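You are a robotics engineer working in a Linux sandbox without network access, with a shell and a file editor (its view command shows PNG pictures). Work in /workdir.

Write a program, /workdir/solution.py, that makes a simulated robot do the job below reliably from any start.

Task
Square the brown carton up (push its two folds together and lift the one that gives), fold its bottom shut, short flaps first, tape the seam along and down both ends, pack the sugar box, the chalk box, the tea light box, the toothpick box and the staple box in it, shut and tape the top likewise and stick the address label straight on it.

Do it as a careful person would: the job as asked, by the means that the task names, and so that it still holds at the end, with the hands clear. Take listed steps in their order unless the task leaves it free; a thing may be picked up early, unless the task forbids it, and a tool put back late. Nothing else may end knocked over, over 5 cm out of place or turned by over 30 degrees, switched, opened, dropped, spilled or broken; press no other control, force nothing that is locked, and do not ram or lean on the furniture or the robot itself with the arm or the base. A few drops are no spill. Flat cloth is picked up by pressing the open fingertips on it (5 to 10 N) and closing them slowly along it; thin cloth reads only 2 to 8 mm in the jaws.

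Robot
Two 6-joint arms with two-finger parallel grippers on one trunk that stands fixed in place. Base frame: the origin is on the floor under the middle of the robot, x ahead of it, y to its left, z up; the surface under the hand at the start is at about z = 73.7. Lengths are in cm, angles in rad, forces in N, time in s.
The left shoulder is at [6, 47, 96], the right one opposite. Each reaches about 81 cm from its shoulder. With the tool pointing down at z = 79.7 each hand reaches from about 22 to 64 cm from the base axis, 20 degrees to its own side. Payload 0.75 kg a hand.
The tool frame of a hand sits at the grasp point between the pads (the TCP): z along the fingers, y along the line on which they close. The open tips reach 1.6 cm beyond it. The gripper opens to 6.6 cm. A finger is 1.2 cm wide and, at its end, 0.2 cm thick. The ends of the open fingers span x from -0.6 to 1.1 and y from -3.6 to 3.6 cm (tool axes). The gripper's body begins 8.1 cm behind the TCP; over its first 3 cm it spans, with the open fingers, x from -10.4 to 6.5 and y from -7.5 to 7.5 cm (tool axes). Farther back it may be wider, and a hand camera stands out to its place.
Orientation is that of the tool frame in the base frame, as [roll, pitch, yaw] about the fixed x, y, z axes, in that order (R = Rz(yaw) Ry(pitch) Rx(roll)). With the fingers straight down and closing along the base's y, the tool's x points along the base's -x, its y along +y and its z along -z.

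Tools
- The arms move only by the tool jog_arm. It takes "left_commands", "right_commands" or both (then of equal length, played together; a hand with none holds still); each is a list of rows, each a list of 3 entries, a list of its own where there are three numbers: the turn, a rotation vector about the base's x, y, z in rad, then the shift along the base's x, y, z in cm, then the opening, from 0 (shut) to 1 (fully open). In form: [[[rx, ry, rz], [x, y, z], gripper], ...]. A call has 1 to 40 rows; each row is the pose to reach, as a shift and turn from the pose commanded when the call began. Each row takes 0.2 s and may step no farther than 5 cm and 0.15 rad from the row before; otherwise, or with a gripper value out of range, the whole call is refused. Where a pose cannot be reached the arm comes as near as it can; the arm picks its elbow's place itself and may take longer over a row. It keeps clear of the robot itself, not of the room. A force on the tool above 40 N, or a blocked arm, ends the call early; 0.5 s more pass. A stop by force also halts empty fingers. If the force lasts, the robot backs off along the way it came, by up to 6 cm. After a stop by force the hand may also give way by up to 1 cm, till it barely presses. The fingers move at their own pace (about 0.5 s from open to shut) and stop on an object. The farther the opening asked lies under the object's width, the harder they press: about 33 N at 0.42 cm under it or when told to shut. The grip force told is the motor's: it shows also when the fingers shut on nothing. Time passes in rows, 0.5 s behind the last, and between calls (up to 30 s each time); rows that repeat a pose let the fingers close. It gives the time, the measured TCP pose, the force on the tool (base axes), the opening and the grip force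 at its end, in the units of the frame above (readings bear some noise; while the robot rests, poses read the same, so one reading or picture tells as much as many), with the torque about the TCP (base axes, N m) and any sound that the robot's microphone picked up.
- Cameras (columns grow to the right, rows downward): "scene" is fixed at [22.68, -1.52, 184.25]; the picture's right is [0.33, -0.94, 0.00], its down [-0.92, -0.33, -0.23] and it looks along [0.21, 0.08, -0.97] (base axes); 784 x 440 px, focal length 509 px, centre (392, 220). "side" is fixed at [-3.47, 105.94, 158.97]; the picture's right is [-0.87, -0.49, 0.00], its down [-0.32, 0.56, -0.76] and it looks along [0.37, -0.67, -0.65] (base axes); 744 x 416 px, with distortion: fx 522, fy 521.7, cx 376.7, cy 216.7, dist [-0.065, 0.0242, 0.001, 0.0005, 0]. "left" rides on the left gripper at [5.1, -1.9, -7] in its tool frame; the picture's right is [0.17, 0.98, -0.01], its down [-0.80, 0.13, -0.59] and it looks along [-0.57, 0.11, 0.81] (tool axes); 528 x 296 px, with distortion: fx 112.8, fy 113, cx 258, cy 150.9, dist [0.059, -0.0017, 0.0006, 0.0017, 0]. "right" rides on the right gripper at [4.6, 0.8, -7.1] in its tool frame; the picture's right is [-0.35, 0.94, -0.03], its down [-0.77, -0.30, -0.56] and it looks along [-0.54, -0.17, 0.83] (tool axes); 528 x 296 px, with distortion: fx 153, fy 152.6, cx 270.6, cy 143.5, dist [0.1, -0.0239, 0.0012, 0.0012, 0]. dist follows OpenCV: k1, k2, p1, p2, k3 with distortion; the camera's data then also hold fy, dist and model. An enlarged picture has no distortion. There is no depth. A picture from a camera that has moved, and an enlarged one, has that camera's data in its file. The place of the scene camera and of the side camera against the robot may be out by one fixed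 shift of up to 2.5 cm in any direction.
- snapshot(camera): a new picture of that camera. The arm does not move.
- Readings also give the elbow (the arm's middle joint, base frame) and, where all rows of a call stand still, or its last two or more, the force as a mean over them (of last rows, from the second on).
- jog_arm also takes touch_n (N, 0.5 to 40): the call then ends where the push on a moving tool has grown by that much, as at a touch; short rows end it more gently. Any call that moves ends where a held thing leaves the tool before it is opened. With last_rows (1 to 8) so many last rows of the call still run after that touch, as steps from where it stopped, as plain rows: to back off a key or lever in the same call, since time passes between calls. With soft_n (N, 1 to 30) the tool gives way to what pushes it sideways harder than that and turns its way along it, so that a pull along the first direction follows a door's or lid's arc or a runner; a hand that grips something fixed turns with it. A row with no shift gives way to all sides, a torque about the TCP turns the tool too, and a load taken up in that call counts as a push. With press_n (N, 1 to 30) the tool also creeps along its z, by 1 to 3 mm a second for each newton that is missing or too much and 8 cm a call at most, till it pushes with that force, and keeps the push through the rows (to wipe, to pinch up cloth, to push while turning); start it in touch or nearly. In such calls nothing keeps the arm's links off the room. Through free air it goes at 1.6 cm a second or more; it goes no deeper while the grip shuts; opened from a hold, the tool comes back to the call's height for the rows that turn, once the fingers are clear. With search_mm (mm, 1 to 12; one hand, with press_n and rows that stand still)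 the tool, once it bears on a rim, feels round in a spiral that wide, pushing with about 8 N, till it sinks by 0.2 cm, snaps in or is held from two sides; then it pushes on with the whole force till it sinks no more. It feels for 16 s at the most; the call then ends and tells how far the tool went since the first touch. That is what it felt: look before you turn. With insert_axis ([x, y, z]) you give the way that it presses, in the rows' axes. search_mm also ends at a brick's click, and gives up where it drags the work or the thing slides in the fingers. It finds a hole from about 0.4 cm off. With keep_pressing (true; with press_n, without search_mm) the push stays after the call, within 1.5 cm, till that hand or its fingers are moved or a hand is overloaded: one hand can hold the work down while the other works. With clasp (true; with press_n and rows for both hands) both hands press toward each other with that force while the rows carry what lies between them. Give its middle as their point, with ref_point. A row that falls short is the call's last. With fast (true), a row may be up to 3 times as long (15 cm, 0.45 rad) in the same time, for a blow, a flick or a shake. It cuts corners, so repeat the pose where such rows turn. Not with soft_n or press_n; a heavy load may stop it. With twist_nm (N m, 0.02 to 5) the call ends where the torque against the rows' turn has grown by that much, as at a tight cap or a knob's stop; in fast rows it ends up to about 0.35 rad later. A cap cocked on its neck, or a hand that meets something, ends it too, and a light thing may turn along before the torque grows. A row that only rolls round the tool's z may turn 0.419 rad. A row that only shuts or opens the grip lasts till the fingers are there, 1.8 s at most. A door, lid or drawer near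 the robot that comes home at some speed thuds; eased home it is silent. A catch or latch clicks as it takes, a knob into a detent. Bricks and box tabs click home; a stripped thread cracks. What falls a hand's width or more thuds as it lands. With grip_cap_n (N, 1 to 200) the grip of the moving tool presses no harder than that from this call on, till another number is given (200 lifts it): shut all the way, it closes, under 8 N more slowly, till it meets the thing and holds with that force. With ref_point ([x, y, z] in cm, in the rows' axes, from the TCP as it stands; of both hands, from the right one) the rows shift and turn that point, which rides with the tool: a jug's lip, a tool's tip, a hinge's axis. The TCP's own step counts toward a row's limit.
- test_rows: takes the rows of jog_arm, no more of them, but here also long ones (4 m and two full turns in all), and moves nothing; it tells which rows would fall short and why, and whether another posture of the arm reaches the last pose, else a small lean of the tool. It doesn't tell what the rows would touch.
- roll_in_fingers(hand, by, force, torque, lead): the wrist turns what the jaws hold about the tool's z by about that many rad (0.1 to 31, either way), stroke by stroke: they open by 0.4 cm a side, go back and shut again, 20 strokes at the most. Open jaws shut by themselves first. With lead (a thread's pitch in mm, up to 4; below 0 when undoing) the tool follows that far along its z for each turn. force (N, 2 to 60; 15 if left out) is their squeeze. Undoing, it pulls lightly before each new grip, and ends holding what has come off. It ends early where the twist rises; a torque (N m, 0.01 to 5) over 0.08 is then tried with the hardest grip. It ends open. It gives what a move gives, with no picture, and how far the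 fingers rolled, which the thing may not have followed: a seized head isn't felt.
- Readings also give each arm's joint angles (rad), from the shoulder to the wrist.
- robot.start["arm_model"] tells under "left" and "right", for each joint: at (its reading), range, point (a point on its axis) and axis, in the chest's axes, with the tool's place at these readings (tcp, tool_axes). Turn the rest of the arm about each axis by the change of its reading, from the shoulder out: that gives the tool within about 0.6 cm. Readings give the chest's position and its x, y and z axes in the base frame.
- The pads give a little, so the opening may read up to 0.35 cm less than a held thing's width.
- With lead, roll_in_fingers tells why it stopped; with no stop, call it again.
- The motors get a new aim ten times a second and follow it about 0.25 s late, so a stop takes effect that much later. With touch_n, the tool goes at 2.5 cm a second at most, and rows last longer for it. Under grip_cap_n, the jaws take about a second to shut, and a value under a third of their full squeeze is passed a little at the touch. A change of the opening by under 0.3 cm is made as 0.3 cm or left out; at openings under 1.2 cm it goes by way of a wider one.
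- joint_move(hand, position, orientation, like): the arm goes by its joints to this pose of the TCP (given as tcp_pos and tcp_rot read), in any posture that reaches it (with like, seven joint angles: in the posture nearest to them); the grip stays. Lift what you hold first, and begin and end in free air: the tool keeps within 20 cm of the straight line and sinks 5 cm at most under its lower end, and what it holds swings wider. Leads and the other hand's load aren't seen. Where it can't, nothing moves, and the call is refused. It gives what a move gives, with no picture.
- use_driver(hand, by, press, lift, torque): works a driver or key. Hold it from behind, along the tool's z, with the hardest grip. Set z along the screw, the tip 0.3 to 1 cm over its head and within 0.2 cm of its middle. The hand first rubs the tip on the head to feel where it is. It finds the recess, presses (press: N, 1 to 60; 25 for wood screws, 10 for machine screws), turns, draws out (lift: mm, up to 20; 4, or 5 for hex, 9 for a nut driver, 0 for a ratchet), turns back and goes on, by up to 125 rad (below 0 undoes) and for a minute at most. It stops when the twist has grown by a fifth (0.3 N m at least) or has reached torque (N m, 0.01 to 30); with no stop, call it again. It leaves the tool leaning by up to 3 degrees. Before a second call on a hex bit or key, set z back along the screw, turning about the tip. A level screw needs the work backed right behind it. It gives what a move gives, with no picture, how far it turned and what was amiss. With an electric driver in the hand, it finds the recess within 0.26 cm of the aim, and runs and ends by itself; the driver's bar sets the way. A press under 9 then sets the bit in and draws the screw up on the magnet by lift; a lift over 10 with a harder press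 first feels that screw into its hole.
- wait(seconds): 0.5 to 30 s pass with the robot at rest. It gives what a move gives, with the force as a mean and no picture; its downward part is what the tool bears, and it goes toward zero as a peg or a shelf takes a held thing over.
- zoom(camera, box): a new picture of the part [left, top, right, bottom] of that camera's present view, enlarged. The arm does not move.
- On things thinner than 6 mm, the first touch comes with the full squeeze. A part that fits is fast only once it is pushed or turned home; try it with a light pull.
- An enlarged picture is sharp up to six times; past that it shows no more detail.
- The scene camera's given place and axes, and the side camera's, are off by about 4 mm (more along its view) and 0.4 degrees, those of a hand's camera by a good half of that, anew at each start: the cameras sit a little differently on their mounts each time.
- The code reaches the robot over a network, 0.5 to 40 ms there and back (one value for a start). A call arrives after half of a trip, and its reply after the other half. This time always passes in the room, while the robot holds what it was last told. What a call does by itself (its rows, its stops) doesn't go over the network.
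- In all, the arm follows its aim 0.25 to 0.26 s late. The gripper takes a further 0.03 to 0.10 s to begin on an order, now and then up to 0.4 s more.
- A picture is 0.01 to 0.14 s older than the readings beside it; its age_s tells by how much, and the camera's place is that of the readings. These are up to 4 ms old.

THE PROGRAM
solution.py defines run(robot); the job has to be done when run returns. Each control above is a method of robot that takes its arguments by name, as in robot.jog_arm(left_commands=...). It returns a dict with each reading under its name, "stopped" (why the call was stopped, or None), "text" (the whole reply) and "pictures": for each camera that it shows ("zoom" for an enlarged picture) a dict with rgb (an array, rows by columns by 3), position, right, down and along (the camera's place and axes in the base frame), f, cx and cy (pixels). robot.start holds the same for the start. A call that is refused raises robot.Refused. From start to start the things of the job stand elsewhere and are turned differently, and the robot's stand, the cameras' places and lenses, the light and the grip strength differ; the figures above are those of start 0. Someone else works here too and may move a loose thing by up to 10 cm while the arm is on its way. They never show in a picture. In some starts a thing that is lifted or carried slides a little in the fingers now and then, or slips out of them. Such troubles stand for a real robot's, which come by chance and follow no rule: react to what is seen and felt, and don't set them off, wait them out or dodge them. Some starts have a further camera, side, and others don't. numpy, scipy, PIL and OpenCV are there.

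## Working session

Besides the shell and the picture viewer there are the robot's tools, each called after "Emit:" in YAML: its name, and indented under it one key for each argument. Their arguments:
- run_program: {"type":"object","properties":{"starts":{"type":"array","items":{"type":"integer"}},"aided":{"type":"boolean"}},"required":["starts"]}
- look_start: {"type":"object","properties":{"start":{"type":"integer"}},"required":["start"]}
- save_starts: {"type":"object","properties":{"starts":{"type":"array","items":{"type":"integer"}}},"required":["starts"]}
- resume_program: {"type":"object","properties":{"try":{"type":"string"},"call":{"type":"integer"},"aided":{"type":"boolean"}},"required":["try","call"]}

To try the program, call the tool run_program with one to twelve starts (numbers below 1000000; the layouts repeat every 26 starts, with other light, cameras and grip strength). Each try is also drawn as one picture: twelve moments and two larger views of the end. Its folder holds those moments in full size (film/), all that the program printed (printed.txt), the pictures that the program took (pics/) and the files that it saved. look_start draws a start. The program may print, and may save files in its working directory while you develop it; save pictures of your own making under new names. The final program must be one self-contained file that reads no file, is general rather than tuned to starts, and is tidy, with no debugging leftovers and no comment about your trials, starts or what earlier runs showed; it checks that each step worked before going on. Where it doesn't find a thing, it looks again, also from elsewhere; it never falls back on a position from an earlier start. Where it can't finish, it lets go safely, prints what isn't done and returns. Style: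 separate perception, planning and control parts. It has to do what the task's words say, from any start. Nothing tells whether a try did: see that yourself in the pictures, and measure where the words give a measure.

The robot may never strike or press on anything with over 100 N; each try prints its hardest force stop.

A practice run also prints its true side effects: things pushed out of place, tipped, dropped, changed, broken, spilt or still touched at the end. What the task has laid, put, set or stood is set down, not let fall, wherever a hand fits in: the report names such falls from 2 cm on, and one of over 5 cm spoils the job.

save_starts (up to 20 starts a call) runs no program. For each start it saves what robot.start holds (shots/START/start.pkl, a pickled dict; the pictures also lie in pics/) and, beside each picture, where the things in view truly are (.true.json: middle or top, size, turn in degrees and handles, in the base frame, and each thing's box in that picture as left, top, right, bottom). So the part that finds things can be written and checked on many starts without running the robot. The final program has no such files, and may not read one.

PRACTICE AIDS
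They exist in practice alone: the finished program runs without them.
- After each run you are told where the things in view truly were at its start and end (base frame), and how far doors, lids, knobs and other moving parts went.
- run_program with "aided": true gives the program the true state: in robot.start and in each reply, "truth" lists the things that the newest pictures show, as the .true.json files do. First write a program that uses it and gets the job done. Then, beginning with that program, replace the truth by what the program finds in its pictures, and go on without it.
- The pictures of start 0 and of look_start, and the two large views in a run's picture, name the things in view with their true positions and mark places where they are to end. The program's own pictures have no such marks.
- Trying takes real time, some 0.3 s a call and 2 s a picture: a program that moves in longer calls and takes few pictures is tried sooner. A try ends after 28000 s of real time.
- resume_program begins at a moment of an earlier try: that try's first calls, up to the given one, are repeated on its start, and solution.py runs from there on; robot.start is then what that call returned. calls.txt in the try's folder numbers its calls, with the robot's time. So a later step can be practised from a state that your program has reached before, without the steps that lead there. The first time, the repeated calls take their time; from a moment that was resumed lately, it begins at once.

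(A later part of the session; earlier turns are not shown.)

View /workdir/view/ends163.png

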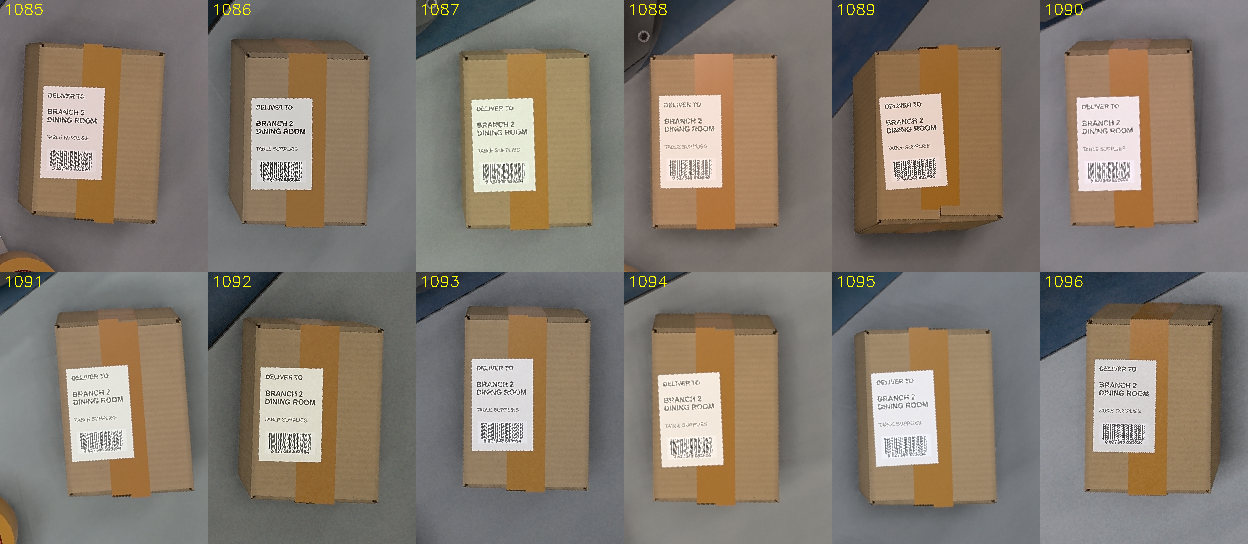

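View /workdir/view/legs160.png

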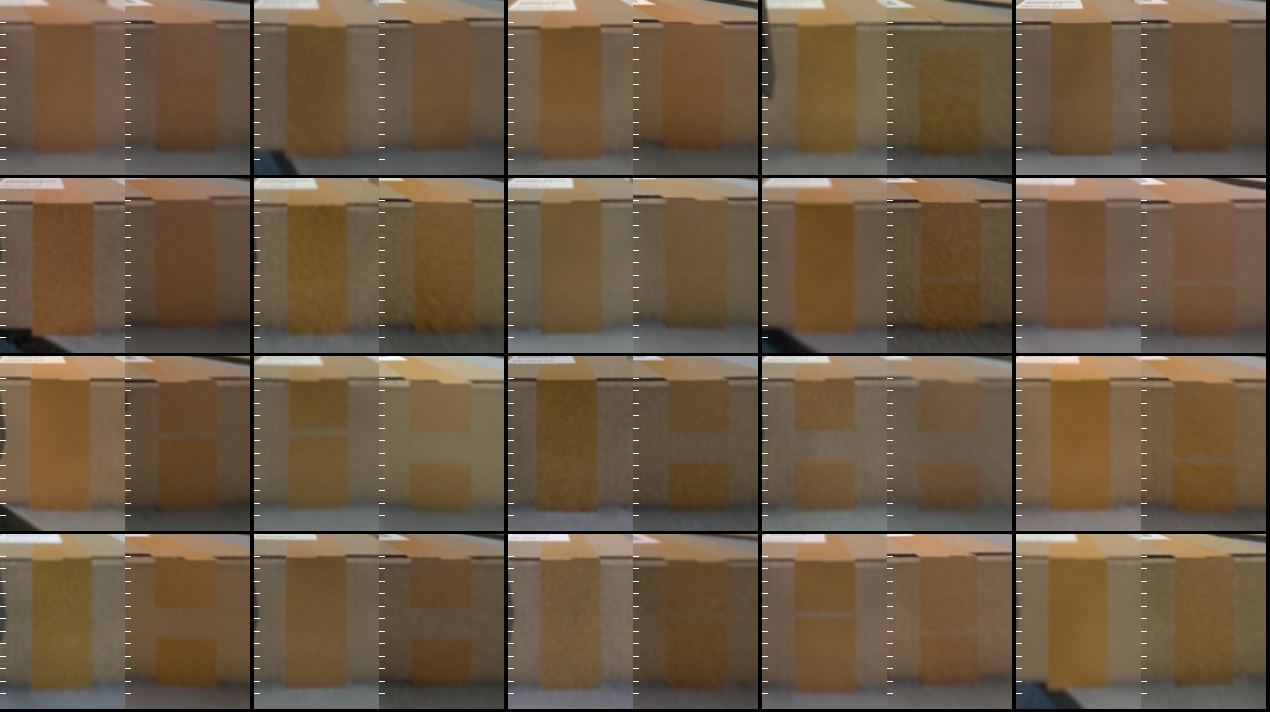

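```bash
cd /workdir; ls runs/16[02]_*/v*_legs.png | head -5; sed -n 1,67p exp/spy.py | cut -c1-260 | grep -n -i "roll\|gun"; sed -n 91,135p exp/spy.py | cut -c1-240
```

```text
runs/160_start1052/v0723_legs.png
runs/160_start1063/v0764_legs.png
runs/160_start1064/v0813_legs.png
runs/160_start1065/v0719_legs.png
runs/160_start1066/v0718_legs.png
12:        for n in (*BOXES,'red tape gun','brown carton','label feeder'):
29:                log(*o,*(['R',s.job.roller()] if s.__dict__.get('gunlog') and 'right_commands' in k else []),s.state())
def holdtext(H): return '%s rel%.0f tw%.0f ca%.0f'%(H[:3,3],np.degrees(np.arctan2(-H[2,2],H[0,2])),np.degrees(H[0,1]),np.degrees(H[2,1]))
def gunlog():
    G=true_gun(); j=SPY.job; c=SPY.fresh.get('brown carton')
    if G is None: return 'no gun'
    K=j.carton
    if c: K=min((place(*c['centre'],c['yaw']+90)@pose(7.7*X)@place(0,0,0,a) for a in(0,180)),key=lambda T:abs(wrap(heading(T[:3,0])-45))) if j.foot>7 else K
    Q=inv(K)@G
    return 'G%s R%s ln%.0f'%(holdtext(inv(G)@j.arms.pose('right')),apply(Q,ROLLER),np.degrees(np.arctan2(-Q[1,0],-Q[2,0])))
_fh=fit_held_gun
def fit_held_gun(view,tool,hold):
    r=_fh(view,tool,hold); keep(view,'gun',moved(tool@inv(hold if r is None else r),[GUN_HANDLE,GUN_ROLL,GUN_ROLLER])); G=true_gun()
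    if r is None or G is not None and (np.linalg.norm(apply(G,ROLLER)-apply(tool@inv(r),ROLLER))>1.1 or apart(r,TAPING_HOLD)>1.3): log('  held#%d'%SPY.n,None if r is None else holdtext(r).split(' tw')[0],gunlog().split(' R')[0])
    return r
def lab(name,size=30):
    j=SPY.job; side(name,j.arms.tip('right'),size); t=SPY.fresh.get('address label')
    if t is None: j.sight.look(j.work.carton); t=SPY.fresh.get('address label')
    if t: log(name,'#%d'%SPY.n,'tool',apply(inv(j.arms.pose('right')),t['centre']),'C',apply(inv(j.carton),t['centre']),'yaw %.0f tilt %d'%(wrap(t['yaw']-heading(j.carton[:3,0])),t['tilt']),t['foot_top_z'],t['size'],'o',j.arms.opening('righ
    else: log(name,'unseen')

_pf=Job.push_folds
def _pf2(s,st,steps):
    w=_pf(s,st,steps)
    if steps[-1][0]<50: log('w',w)
    return w
Job.push_folds=_pf2

def print(*a,file=None,**k):
    import builtins
    builtins.print(*a,file=LOG,flush=True)
_st,_ro=Job.stick,Job.roll
def _ro2(s,*a,**k):
    r=_ro(s,*a,**k); SPY.__dict__.setdefault('rips',[]).append(('-r' if k.get('speed')!=2.5 else '_R')[r]); return r
def _st2(s,*a):
    SPY.rips=[]
    try: return _st(s,*a)
    finally: log(''.join(SPY.rips))
Job.stick,Job.roll=_st2,_ro2

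_sc=Job.see_carton
def _sc2(s,f):
    r=_sc(s,f); who=traceback.extract_stack()[-2].name
    if who.startswith('fold') and (r[1]<45 and r[3]<45 or abs(r[1]-25)<20 or 'long' in who and min(r[::2])<40): log(np.round(r).astype(int),' '.join(x for x in SPY.state().split(' C')[0].split()[1:] if x[1]=='bt'[s.foot<7]))
    return r
Job.see_carton=_sc2
```

```bash
cd /workdir && awk '/^#555 /,/^#592 /' runs/160_start1065/log.txt | sed -E 's/\|.*//; s/ +/ /g; s/\[ /[/g' | cut -c1-150
```

```text
#555 r [43.2 -31.5 122.1] e [0.1 -0.1 -0.1] F [-4 -2 -3] o 2.2 
#556 r [43.2 -31.5 122.1] e [0.1 -0.1 -0.1] F [-3 -1 -3] o 2.2 
#558 l [32.5 2.8 95.2] e [-0.1 -0. 0. ] F [0 -1 2] o 6.6 r [63.5 -18.6 105.9] e [0. -0.2 -0.3] F [-5 -2 -4] o 2.2 
#559 l [32.5 2.7 87.5] e [-0.1 -0. 0.3] F [0 0 4] o 6.6 
#560 l [32.2 2.7 84.7] e [-0.4 -0.1 -0.1] F [0 2 12] o 6.6 
#561 r [64.1 -20.5 90. ] e [-0.3 -0.1 -0.5] F [-3 -2 -2] o 2.2 
#564 r [64.1 -19.8 87.9] e [-0.2 -0. -0.3] F [1 0 -2] o 2.2 
#565 r [63.1 -18.5 87.3] e [-0.6 0.7 -0.5] F [3 -2 -2] o 2.2 
 !565 heard: rip
#566 r [62.8 -18.7 86.9] e [-0.2 0. -0.9] F [7 -2 -6] o 2.2 
#567 r [62.7 -18.8 87.7] e [-0.4 0.2 -0.5] F [8 0 -11] o 2.2 
 !567 heard: rip
#568 r [62.8 -19.1 87.9] e [-0.4 0.2 -0.6] F [9 -1 -11] o 2.4 
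r-R_
#569 r [64. -20.2 87.6] e [-0.1 -0.2 -0.4] F [-4 -3 0] o 2.4 
#570 r [45.9 -5.4 105.7] e [0.1 -0.1 -0.6] F [5 4 -8] o 2.2 
#572 r [45.9 -5.5 105.3] e [0. -0.1 -0.6] F [4 4 -8] o 2.2 
#573 r [45.8 -5.5 105. ] e [-0. -0.1 -0.8] F [3 2 -2] o 2.2 
#574 r [45.8 -5.6 105. ] e [-0. -0.2 -0. ] F [-2 -1 5] o 2.2 
 !574 heard: snap, rip
#575 r [44.3 -4.1 105. ] e [0.5 -0.4 0.3] F [4 2 5] o 2.2 
 !575 heard: rip
#576 r [42.1 -2.3 105. ] e [0.3 -0.4 0.2] F [2 1 3] o 2.2 
 !576 heard: rip
#577 r [40.1 -0.8 105. ] e [0.4 -0.5 0.2] F [0 -3 6] o 2.2 
 !577 heard: rip
-rRRR
#578 r [40.4 -0.8 106.5] e [-0. -0. -0.4] F [0 1 -9] o 2.2 
#579 l [32.5 2.7 86.7] e [-0.1 -0.1 0. ] F [0 -1 -3] o 6.6 
#580 l [26.6 7.9 97.1] e [0.1 -0. -0. ] F [2 -5 -1] o 6.6 
#581 l [23.9 10.6 94.6] e [0. -0. 0.2] F [-1 4 -1] o 6.6 
#582 l [27. 8.1 92.5] e [0.1 0. 0.1] F [-2 4 1] o 6.6 
#583 l [29.2 6.1 80.5] e [-0. -0. 0.1] F [-1 4 1] o 6.6 
#584 l [41.7 -4.2 80.6] e [0.3 0. 0.2] F [-6 8 1] o 6.6 r [52.7 -11.2 106.5] e [0. -0.1 -0.4] F [-4 -3 -2] o 2.2 
#585 l [40.4 -3.2 80.5] e [0.1 0. 0.1] F [4 -7 -3] o 6.6 
#586 l [39.4 -2.3 92.5] e [0.3 -0.1 0.1] F [0 -1 -2] o 0.0 
#588 l [49.5 -2.9 85.3] e [0.3 0.2 0.1] F [0 1 2] o 0.0 
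#589 l [49.4 -2.9 85. ] e [0.2 0.3 -0.2] F [2 -2 12] o 0.0 
#590 l [49.4 -2.9 85. ] e [0.2 0.2 -0.1] F [-3 4 14] o 0.0 
#591 r [51.4 -10.3 105.4] e [-0.2 0. -0.5] F [0 0 -1] o 2.2 
#592 r [51.3 -10.2 105. ] e [-0.2 0.1 -0.8] F [1 1 0] o 2.2 
```

```bash
cd /workdir && cat src/52_job_tape.py
```

```text
    # Handling the tape gun

    def holds_gun(self):
        return 1.6 < self.arms.opening("right") < 3.1

    def hold_gun(self, grip):
        """Notes the tool's pose in the frame of the gun that it holds."""
        self.gun_hold = grip
        self.arms.burden["right"], self.arms.contact["right"] = gun_burden(grip), apply(inv(grip), ROLLER)

    def slide_gun(self, goals):
        """Slides the lying gun to the first of the goals to which its way is free, with another grip after each failure.

        False if there is no such way, or if sliding keeps failing and the gun can be lifted instead.
        """
        arms, work = self.arms, self.work
        paths = list(islice((path for goal in islice(goals, 20) for path in gun_slides(work, goal)), self.failed_slides + 1))
        if not paths or self.failed_slides > 1 and free_to_lift(work, work.gun):
            self.failed_slides = 0
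            return False
        path, arms.gap["right"] = paths[-1], GUN_GAP
        self.failed_slides += 1
        self.travel(right=path)
        arms.settle("right")
        check(arms.descend("right", raised(path[1], 0.8), 4), "the fingers came down on the tape gun")
        arms.bear("right", 12, 0.7 + max(0, arms.overshoot("right")[2]))
        arms.go("right", gap=0, hold=4, grip_cap_n=15)
        check(self.holds_gun(), "the fingers missed the tape gun")
        arms.go("right", [raised(T, arms.aim["right"][2, 3] - path[1][2, 3]) for T in path[1:-1]], speed=5, turn=15)
        arms.go("right", gap=GUN_GAP, hold=2)
        arms.go("right", path[-1], grip_cap_n=200)
        self.failed_slides = 0
        return True

    def free_gun(self):
        """Slides the gun to where it can be lifted, if it lies hemmed in or too far off. True if it was slid."""
        work = self.work
        return not free_to_lift(work, work.gun) and self.slide_gun(gun_spots(work, work.gun))

    def reach_for_gun(self):
        """Brings the right fingers down beside the gun's handle. Returns the path that lifts the gun, or None if it lies elsewhere."""
        arms, work = self.arms, self.work
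        self.locate_gun()
        if self.free_gun():
            return None
        path = gun_lift(work, work.gun) or gun_lift(work, work.gun, HOLDING_TORQUE)
        check(path, "the tape gun is out of reach")
        arms.gap["right"] = GUN_GAP
        self.travel(right=[backed(path[0], 8), *path])
        arms.settle("right")
        seen = fit_lying_gun(self.sight.from_hand("right"), work.gun)
        if seen is None or apart(seen, work.gun) > 2:
            return None
        path = [pose((apply(seen, GUN_GRIP) - apply(work.gun, GUN_GRIP)) / 2) @ T for T in path]
        if arms.descend("right", [backed(path[0], 6), backed(path[0], 1.8)], 6):
            return path
        arms.go("right", backed(path[0], 8))
        return None

    def lift_gun(self):
        arms = self.arms
        path = first(filter(None, (self.reach_for_gun() for _ in range(5))), "the tape gun is not where it was seen")
        arms.go("right", path[0], speed=6)
        arms.go("right", gap=0, hold=4, grip_cap_n=15)
        check(self.holds_gun(), "the tape gun's handle was missed")
        path = inward_lift(self.work, self.work.gun, path)
        self.work.gun, self.gun_seat = None, TAPING_HOLD
        self.hold_gun(TAPING_HOLD)
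        arms.go("right", path[1:], speed=8)
        check(self.holds_gun(), "the tape gun has slipped out")

    def take_gun(self):
        """Lifts the tape gun and lets it swing in the fingers till it hangs across them."""
        self.lift_gun()
        self.travel(right=[aloft(25, 20)], load=dangling_load(self.arms.aim["right"]))
        self.travel(right=[aloft(25, 90), aloft(25, 140)])
        self.arms.go("right", aloft(25, 137), hold=3)
        self.arms.go("right", hold=2, grip_cap_n=200)

    def held_gun(self):
        return self.arms.pose("right") @ inv(self.gun_hold)

    def roller(self):
        return apply(inv(self.carton) @ self.held_gun(), ROLLER)

    def see_held_gun(self):
        """Finds how the gun sits in the fingers now."""
        check(self.holds_gun(), "the tape gun has slipped out")
        hold = fit_held_gun(self.sight.look(moved(self.held_gun(), GUN_BLOCKS)), self.arms.pose("right"), self.gun_seat)
        if hold is not None:
            self.hold_gun(hold)

    def lay_gun(self, room):
        """Lays the gun that hangs from the fingers on the table, near its home but outside some room."""
        spot = gun_place(self.work, self.gun_home, room)
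        arms, path = self.arms, gun_lift(self.work, spot)[::-1]
        self.hold_gun(gun_grip(25))
        self.travel(right=path, load=gun_load(self.gun_hold) + dangling_load(arms.aim["right"]))
        arms.go("right", path[1], speed=8)
        arms.burden["right"], arms.contact["right"] = (0.0, TIP), TIP
        with suppress(Halt):
            arms.go("right", [path[2], raised(path[3], 0.4)], speed=6, grip_cap_n=12)
        if arms.overshoot("right")[2] > 0.8:
            arms.go("right", raised(arms.pose("right"), 0.3), speed=4)
        self.work.gun, self.gun_hold = spot, None
        arms.go("right", gap=GUN_GAP, hold=3)
        arms.go("right", backed(arms.aim["right"], 8), grip_cap_n=200)
        self.park()

    def move_gun(self, room=()):
        self.lift_gun()
        self.lay_gun(room)

    def put_gun(self, room=()):
        self.travel(right=[aloft(25, 90)])
        self.travel(right=[aloft(25, 20)])
        self.lay_gun(room)

    # Taping

    def taping(self, *points):
        return [self.carton @ gun @ self.gun_hold for gun in rolled(*points)]

    def roll(self, *points, push=0 * Z, speed=8):
        """Moves the gun through the points. True if tape was heard to come off the roll."""
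        self.arms.go("right", self.taping(*points), push=self.carton[:3, :3] @ push, speed=speed, turn=20)
        return "rip" in self.arms.heard()

    def stick(self, points, inward, force, spare=0):
        """Feeds the roller in till it bears and the tape takes, and rolls it through the points.

        So many last points are spare, for when no tape has run till then. Returns the point where the roller ends.
        """
        def pressed(point):
            return np.add(point, [*(depth * inward[1:]), 0, 0])

        arms, way = self.arms, self.carton[:3, :3] @ inward
        depth, taken, heard = -0.7, False, []
        while True:
            check(depth < 3, "the tape gun's roller found no hold")
            taken |= self.roll(pressed(points[0]), push=force * inward, speed=3) or arms.force("right") @ way < -9
            slack = arms.overshoot("right") @ way
            depth += max(0.3, slack)
            if slack < (0.3 if taken else -1.2):
                break
        needed = len(points) - spare - 2
        for start, end in zip(points, points[1:]):
            heard.append(self.roll(pressed(start), pressed(end), push=1.1 * force * inward, speed=2.5))
            depth += np.clip(arms.overshoot("right") @ way, 0, 0.7) + 0.3 * (not heard[-1])
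            if len(heard) > needed and sum(heard) >= needed:
                return end
        raise Halt("the tape did not stick")

    def roll_along(self, start, end):
        self.roll((start, ON_LID + 0.8, 10, 0), speed=3)
        self.stick([(y, ON_LID, 10, 0) for y in np.linspace(start, end, 4)], -Z, 8)

    def press_lid(self, aside):
        self.arms.go("left", [lid_hold(self.carton, up, aside) for up in (3, 0)], push=0 * Z, speed=8)
        self.arms.go("left", push=-18 * Z)
        self.arms.bear("left", 15)

    def tape_first_half(self):
        """Holds the long flaps shut while it tapes up the first end and along to the middle of the seam."""
        self.see_carton(FOLDED)
        arms, carton, leg = self.arms, self.carton, first_leg(self.work, self.carton, self.gun_hold, 1.0, HOLDING_TORQUE)
        check(leg, "the tape gun has no room at the carton's first end")
        above, (down, away) = (-17, 14, -35, leg[0][3]), seam_hold(carton)
        arms.gap["left"] = FULL_OPENING
        self.travel(left=down + away, right=self.taping(above, leg[0]))
        arms.go("left", down[2], push=-8 * Z, speed=6)
        arms.go("left", down[3], push=-18 * Z, speed=3)
        self.roll(above, np.add(leg[0], [-2.5, 3, 0, 0]))
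        self.see_carton(SHUT)
        check(abs(apply(inv(self.carton), arms.tip("left"))[0]) < 2.8, "the fingers do not hold both long flaps")
        self.see_held_gun()
        check(travel_time(self.gun_hold, TAPING_HOLD, 2.2, 20) < 1, "the tape gun has slid in the fingers")
        self.gun_seat = pose(self.gun_hold[:3, 3], TAPING_HOLD[:3, :3])
        self.roll(np.add(leg[0], [-1.5, 0.3, 0, 0]))
        top = self.stick(leg + [np.add(leg[-1], [0, up, -2.5 * up, 0]) for up in (1, 2, 3)], Y, 5, 3)
        self.roll(np.add(top, [-0.8, -0.5, 0, 0]), speed=3)
        self.roll(np.add(top, [-0.8, 0, 0, 0]), (-ON_WALL - 0.5, 7, -30, 0), (-8.5, ON_LID + 1.2, 10, 0))
        self.see_held_gun()
        self.roll_along(-8.5, -0.5)
        self.roll((self.roller()[1], ON_LID + 1.8, 10, 0))
        arms.go("left", away[0], push=0 * Z, speed=6)
        with suppress(FellShort):
            arms.go("left", away[-1])

    def tape_second_half(self):
        """Brings the carton to where the gun reaches its second end, tapes on and down that end, and tears the tape off."""
        arms, middle = self.arms, self.roller()[1] + 1
        self.travel(left=[self.carton @ wall_push(7, 14), self.carton @ wall_push(0), lid_hold(self.carton, 0)])
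        for _ in range(3):
            goal = finishing_place(self.work, self.carton, self.gun_hold, at_a_pinch=True)
            if goal is not None:
                self.push_carton(goal)
            leg = last_leg(self.work, self.carton, self.gun_hold, 0.2 if goal is None else 0.8, HOLDING_TORQUE)
            if leg or goal is None:
                break
        check(leg, "the carton could not be pushed into the tape gun's reach")
        self.press_lid(5.8)
        self.roll_along(middle, 9.8)
        arms.go("left", lid_hold(self.carton, 2), push=0 * Z, speed=6)
        arms.shift("left", self.carton[:3, :3] @ [3, -4, 1])
        self.roll(*leg[:3])
        self.press_lid(2)
        self.see_held_gun()
        self.roll(leg[2])
        self.stick([*np.linspace(*leg[3:], 3), np.add(leg[-1], [0, -0.6, 0, 0])], -Y, 5, 1)
        with suppress(FellShort):
            self.roll(np.add(leg[-1], [1, 0.6, 0, 0]), speed=4)
        arms.go("left", lid_hold(self.carton, 2, 2), push=0 * Z, speed=6)
        arms.go("left", lid_hold(self.carton, 20, 12))
        self.park("left")
        arms.go("right", tearing_off(arms.aim["right"], self.carton), speed=8)
        arms.draw_in("right")

    def tape_seam(self):
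        self.see_carton(FOLDED)
        for _ in range(3):
            start = first(starting_places(self.work, self.carton), "there is no place where the carton can be taped")
            if start is self.carton:
                break
            self.slide_carton(start, FOLDED)
        self.take_gun()
        self.tape_first_half()
        self.tape_second_half()

    def stow_gun(self, room):
        if self.holds_gun():
            self.travel(right=[aloft(25, 90)])
            self.see_carton(SHUT)
            self.put_gun(room())

    def tape(self, room):
        """Tapes the seam and lays the gun down, outside the room that the next step needs."""
        for _ in range(2):
            self.persist(self.tape_seam, tries=CARRYING_TRIES)
            self.persist(lambda: self.stow_gun(room), self.locate_gun)
            self.see_carton(SHUT)
            if tape_contrast(self.sight.look(self.work.carton), self.carton) > 0.06:
                return
        raise Halt("no tape shows on the seam")
```

```bash
cd /workdir && cat src/32_plan_tape.py
```

```text
GUN_GRIP, GUN_GAP, GUN_WEIGHT, GUN_BALANCE = np.array([4.3, 0.0, -0.4]), 4.8, 3.0, np.array([12.0, 1.0, 0.0])
TAPING_HOLD = pose([5.2, 0, 0], tool_axes([cos(100), 0, -sin(100)], -X))
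ON_WALL, ON_LID = HALF_LENGTH + BOARD + ROLLER_RADIUS, LID + ROLLER_RADIUS


def gun_grip(angle, yaw=0, aside=0.0):
    """The tool's pose in the gun's frame, with the fingers at an angle to the way from the handle to the roller."""
    return pose(GUN_GRIP + 0.15 * aside * Y, rot(X, -7 * aside) @ rot(Z, yaw) @ tool_axes([cos(angle), 0, -sin(angle)], -X))


def gun_lift(work, gun, torque=LIFTING_TORQUE):
    """The right hand's path from the handle of the lying gun up to where the gun hangs free; None if it is out of reach."""
    def path(aside, angle, yaw):
        grip, hanging = gun @ gun_grip(angle, yaw, aside), raised(gun @ pose(3 * aside * Y) @ gun_grip(60, yaw), 12)
        return [grip, blend(grip, hanging, 0.5), hanging, raised(hanging, 14)]

    paths = [path(*how) for how in product((0, 1, -1, 1.8, -1.8), (80, 60), (0, 6, -6, 12, -12))]
    paths = [path for path in paths
             if reachable("right", path, (GUN_WEIGHT / 2, TIP), torque=torque - 0.3) and handy("right", path[0])
             and reachable("right", path[-1:], gun_burden(gun_grip(25)), torque=torque)]
    return max(paths, key=lambda path: min(0.9, clearance(path[:3], GUN_GAP, work.solids("gun", "table"))), default=None)


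def free_to_lift(work, gun, room=0.2, torque=LIFTING_TORQUE):
    """Whether the right hand has the room and the strength to take a gun that lies so."""
    path = gun_lift(work, gun, torque)
    return bool(path) and clearance(path, GUN_GAP, work.solids("gun", "table")) > room


def aloft(bearing, pitch):
    """The right hand high over the table, pitched up from pointing down toward its bracket's bearing."""
    return pose([42, -32, 106 + pitch / 9], rot(Z, bearing) @ rot(Y, -pitch) @ DOWN)


def rolling(y, z, lean, skew=0):
    """The gun in the carton's frame, its roller over the seam and its handle leaning toward +y."""
    return at([0, y, z], rot(Y, skew) @ rot(X, -lean) @ np.column_stack([-Z, -Y, -X]), ROLLER)


def rolled(*points):
    """Poses of the gun, in fine steps, through points that each give y, z, lean and skew."""
    steps = [np.linspace(a, b, int(abs(b[2] - a[2]) / 9) + 2)[1:] for a, b in zip(points, points[1:])]
    return [rolling(*point) for point in np.vstack([points[:1], *steps])]


def first_leg(work, carton, hold, room, torque):
    """Points up the end wall at which the tape begins, with the gun as square to it as may be; None if the hand lacks the room."""
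    for lean, skew in product((-80, -66, -61), (0, 7, 14)):
        leg = [(-ON_WALL, 2.5 + up, max(-80, lean - 2.5 * up), skew) for up in (0, 1.8, 3.5)]
        guns = [carton @ pose(-back * Y) @ rolling(*point) for point in leg for back in (0, 1.8)]
        if apply(guns[0], GUN_ROLL)[:, 2].min() > work.table + 0.7 \
                and reachable("right", [gun @ hold for gun in guns], gun_burden(hold), torque=torque) \
                and clearance([gun @ hold for gun in guns], 2.0, work.solids("carton", "table", "gun"), gun_load(hold)) > room:
            return leg
    return None


def seam_hold(carton):
    """The open left hand's path down till a fingertip is on each long flap, near the seam's end, and its path away."""
    def paths(yaw):
        held = at([0, 7.5, LID], rot(Z, yaw) @ tool_axes([0, -1, -1], -Z), [-0.6, 0, 1.6])
        return [[carton @ pose([0, y, up]) @ held for y, up in way]
                for way in (((0, 10), (0, 5), (0, 2), (0, -0.4)), np.linspace((0, 1.5), (8, 12), 5))]

    return max(map(paths, (-22, -26, -30, -14, -6)), key=lambda ways: min(0.06, best_margin("left", ways[0] + ways[1])))


def wall_push(out, up=0.0):
    """The open left hand with its fingertips at the end wall."""
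    return at([0, HALF_LENGTH + BOARD + out, up + 1.5], tool_axes([0, -sin(28), -cos(28)], Z), [-0.6, 0, 1.6])


def lid_hold(carton, up, aside=5.8):
    """The shut left hand on the far long flap, leaning away from the seam and, the farther off the carton is, toward its shoulder."""
    slant = np.interp(np.linalg.norm((carton[:3, 3] - SHOULDER["left"])[:2]), [69, 75], [34, 48])
    on_edge = rot(Z, 27)  # a flat fingertip cuts into the card
    R = rot(Y, 23 + slant / 2) @ tool_axes([0, -sin(slant), -cos(slant)], Z) @ on_edge
    return carton @ at([aside, 1 + aside, LID + up], R, [1.1, 0, 1.6])


def gun_burden(hold):
    return GUN_WEIGHT, apply(inv(hold), GUN_BALANCE)


def gun_load(hold):
    return [apply(inv(hold), lattice(GUN_BLOCKS, 3))]


def dangling_load(tool):
    """The points, in the tool's frame, of a gun that may have swung straight down from the fingers."""
    return [lattice([block(4, 4, (-20.5, 0))], 4) @ tool[:3, :3]]


def bench_margin(work, gun):
    """How much room the lying gun, and the hand that takes it, have to spare beside the carton at its bench."""
    return min(distance(apply(gun, lattice(GUN_BLOCKS, 2.5)), round_bench(work, 0)) - 2,
               (distance(apply(gun, [GUN_GRIP]), round_bench(work, 0)) - 11) / 2)


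def gun_spots(work, home, room=()):
    """Free places where the gun can lie and be taken again: the safest first and, of those, the nearest to a home."""
    points, blocks = lattice(GUN_BLOCKS, 2.5), work.solids("gun", "table")
    options = sorted(product(range(-24, 19, 2), range(-36, 13, 2), range(-60, 61, 12)),
                     key=lambda how: np.hypot(*how[:2]) + abs(how[2]) / 8)
    for (borne, limits), (x, y, turn) in product((([GUN_ROLL, GUN_ROLLER], (0.8, 10.2)), ([GUN_ROLL], (0.6, 10.4))), options):
        spot = pose([x, y, 0]) @ home @ GUN_MIDDLE @ place(0, 0, 0, turn) @ inv(GUN_MIDDLE)
        if distance(apply(spot, points), blocks) > 0.8 and distance(apply(spot, points), work.carton + list(room)) > 1.5 \
                and work.bears(moved(spot, borne)) and free_to_lift(work, spot, *limits) \
                and clearance(gun_lift(work, spot), GUN_GAP, work.carton) > 2.5:
            yield spot


def gun_place(work, home, room):
    """Where to lay the gun: near its home and outside some room or, failing that, as little inside it as may be."""
    for spot in gun_spots(work, home, room):
        return spot
    return max(gun_spots(work, home), key=lambda spot: distance(apply(spot, lattice(GUN_BLOCKS, 2.5)), room), default=home)


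def tearing_off(tool, carton):
    """The right hand's way up from the carton's second end and back over it, on which the outstretched arm need not rise."""
    wrist = apply(tool, -HAND_LENGTH * Z)
    path = [pose(wrist, rot(carton[:3, 1], -angle)) @ pose(-wrist) @ tool for angle in range(8, 41, 8)]
    return path + [swung("right", path[-1], -by * carton[:3, 1]) for by in (5, 10, 15)]


def last_leg(work, carton, hold, room, torque):
    """Points from over the seam's end round the edge and down the end wall; None if the hand lacks the room or the strength."""
    for skew, lean in product((4, 8, 12, 16), (96, 91, 86)):
        leg = [(11, ON_LID + 1.2, 14, 0), (13.6, 7.2, 60, skew), (ON_WALL + 1, 5, lean, skew), (ON_WALL, 5, lean, skew),
               (ON_WALL, 1.8, lean, skew)]
        path = [carton @ rolling(*point) @ hold for point in [(-1, ON_LID, 10, 0), *leg]]
        if clearance([raised(path[-1], -0.6)], 2.0, work.solids("carton", "gun"), gun_load(hold)) > room \
                and reachable("right", path, gun_burden(hold), torque=torque):
            return leg
    return None


def finishing_place(work, carton, hold, at_a_pinch=False):
    """The nearest place to which the carton can be pushed so that the gun reaches down its second end; None if there is none."""
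    def workable(goal):
        return distance(apply(goal, body), others) > 1.2 and clearance([lid_hold(goal, 0)], 0.0, others) > 1 \
            and reachable("left", [lid_hold(goal, 3), lid_hold(goal, -2, 2)]) \
            and reachable("right", [pivoting("right", goal, 0, 2.5, 4, 50, 12)], margin=0.1)

    body, others = lattice([block(8, 11, LID)], 3), work.solids("carton", "table", "gun")
    goals = [carton @ pose(rot(Z, curve * far / 2) @ (-far * Y), rot(Z, curve * far))
             for curve, far in product((0, -0.3, 0.3, -0.6, 0.6), range(2, 39))]
    limits = [(1.5, 10.2), (1.5, 10.5), (1.5, 10.8)] + at_a_pinch * [(0.9, 10.8), (0.9, HOLDING_TORQUE)]
    return next((goal for limit, goal in product(limits, filter(workable, goals)) if last_leg(work, goal, hold, *limit)), None)


def starting_places(work, carton):
    """Places for the carton, the handiest first, at which the tape can be begun and from which it can be finished."""
    def grid(ys, xs, yaws):
        return [place(x, y, carton[2, 3], yaw) for y, x, yaw in product(ys, xs, yaws)]

    def free(T):
        return distance(apply(T, body), work.solids("carton", "table")) > 1.5 and work.bears([drum(T[:2, 3], 4.5, (0,))])

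    body = lattice([block(8, 11, LID)], 3)
    places = sorted(grid((1, 3.3, 5.6, 8), (36.8, 38.5), (45, 40, 35, 52, 59)), key=lambda T: apart(T, carton)) \
        + grid(range(-5, 9, 2), (40.5, 42.5), (45, 40, 35, 52)) + grid(range(10, 25, 2), (37, 34), (45, 40, 35, 30))
    for T in chain([carton], filter(free, places)):
        room, torque = (1.5, 10.75) if T is carton else (2.5, LIFTING_TORQUE)
        if first_leg(work, T, TAPING_HOLD, room, torque) and finishing_place(work, T, TAPING_HOLD) is not None:
            yield T


def inward_lift(work, gun, path):
    """The lifting path with the gun nearly level and, as far as the table under it is free, slanting away from the table's edge."""
    points, blocks = apply(gun, lattice(GUN_BLOCKS, 2.5)), work.solids("gun", "table")
    drifts = sorted((far * rot(Z, bearing) @ X for far, bearing in product((14, 10, 6, 3), range(-75, 76, 15))),
                    key=lambda drift: -drift[0])
    drifts = [drift for drift in drifts
              if all(distance(points + share * drift, blocks) > min(1.5, distance(points, blocks)) for share in (0.2, 0.5, 1))]
    for drift, tilt in product(drifts + [0 * X], (20, 0)):
        slanted = [pose(share * drift) @ T @ nudged(0, 0, 0, 0, tilt * min(1, 3 * share), 0)
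                   for T, share in zip(path, (0, 0.1, 0.4, 1))]
        steps = [blend(A, B, share) for A, B in zip(slanted, slanted[1:]) for share in (0.25, 0.5, 0.75, 1)]
        if reachable("right", steps, gun_burden(gun_grip(30)), 0.22, 10) and clearance(slanted[1:], 2.0, blocks) > 1.5:
            return slanted
    return path


def gun_tracks(work, goal):
    """Free ways over the table, the straightest first, along which the gun can slide to a goal."""
    points, blocks, shares = lattice(GUN_BLOCKS, 2.5), work.solids("gun", "table"), np.linspace(0, 1, 13)
    straight = [blend(work.gun @ GUN_MIDDLE, goal @ GUN_MIDDLE, share) @ inv(GUN_MIDDLE) for share in shares]
    for bulge in sorted(product(range(-12, 13, 4), range(-12, 13, 4), [0]), key=np.linalg.norm):
        track = [pose(np.multiply(bulge, 4 * share * (1 - share))) @ T for share, T in zip(shares, straight)]
        rooms = [distance(apply(T, points), blocks) for T in track]
        if min(rooms) > min(1.2, rooms[0], rooms[-1]) - 0.1 and work.bears([apply(track[6], GUN_HUB)]):
            yield track


def gun_slides(work, goal):
    """The paths, best first, on which the right hand slides the gun to a goal, by its handle or by the boss on its hub."""
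    by_handle = [gun_grip(angle, 0, aside) for aside, angle in product((0, 1, -1), (80, 60))]
    by_boss = [at(GUN_BOSS - 0.35 * Z, rot(Z, turn) @ rot(Y, -pitch) @ DOWN, TIP + pitch / 35 * X)
               for pitch, turn in product((0, 10, 20), range(0, 360, 30))]
    for (margin, holds), track in product(((0.15, by_handle + by_boss), (0.02, by_handle)), islice(gun_tracks(work, goal), 4)):
        for hold in holds:
            path = [backed(track[0] @ hold, 7), *(T @ hold for T in track), backed(track[-1] @ hold, 7)]
            if reachable("right", path, margin=margin) and clearance(path, GUN_GAP, work.solids("gun", "table")) > 0.6:
                yield path
```

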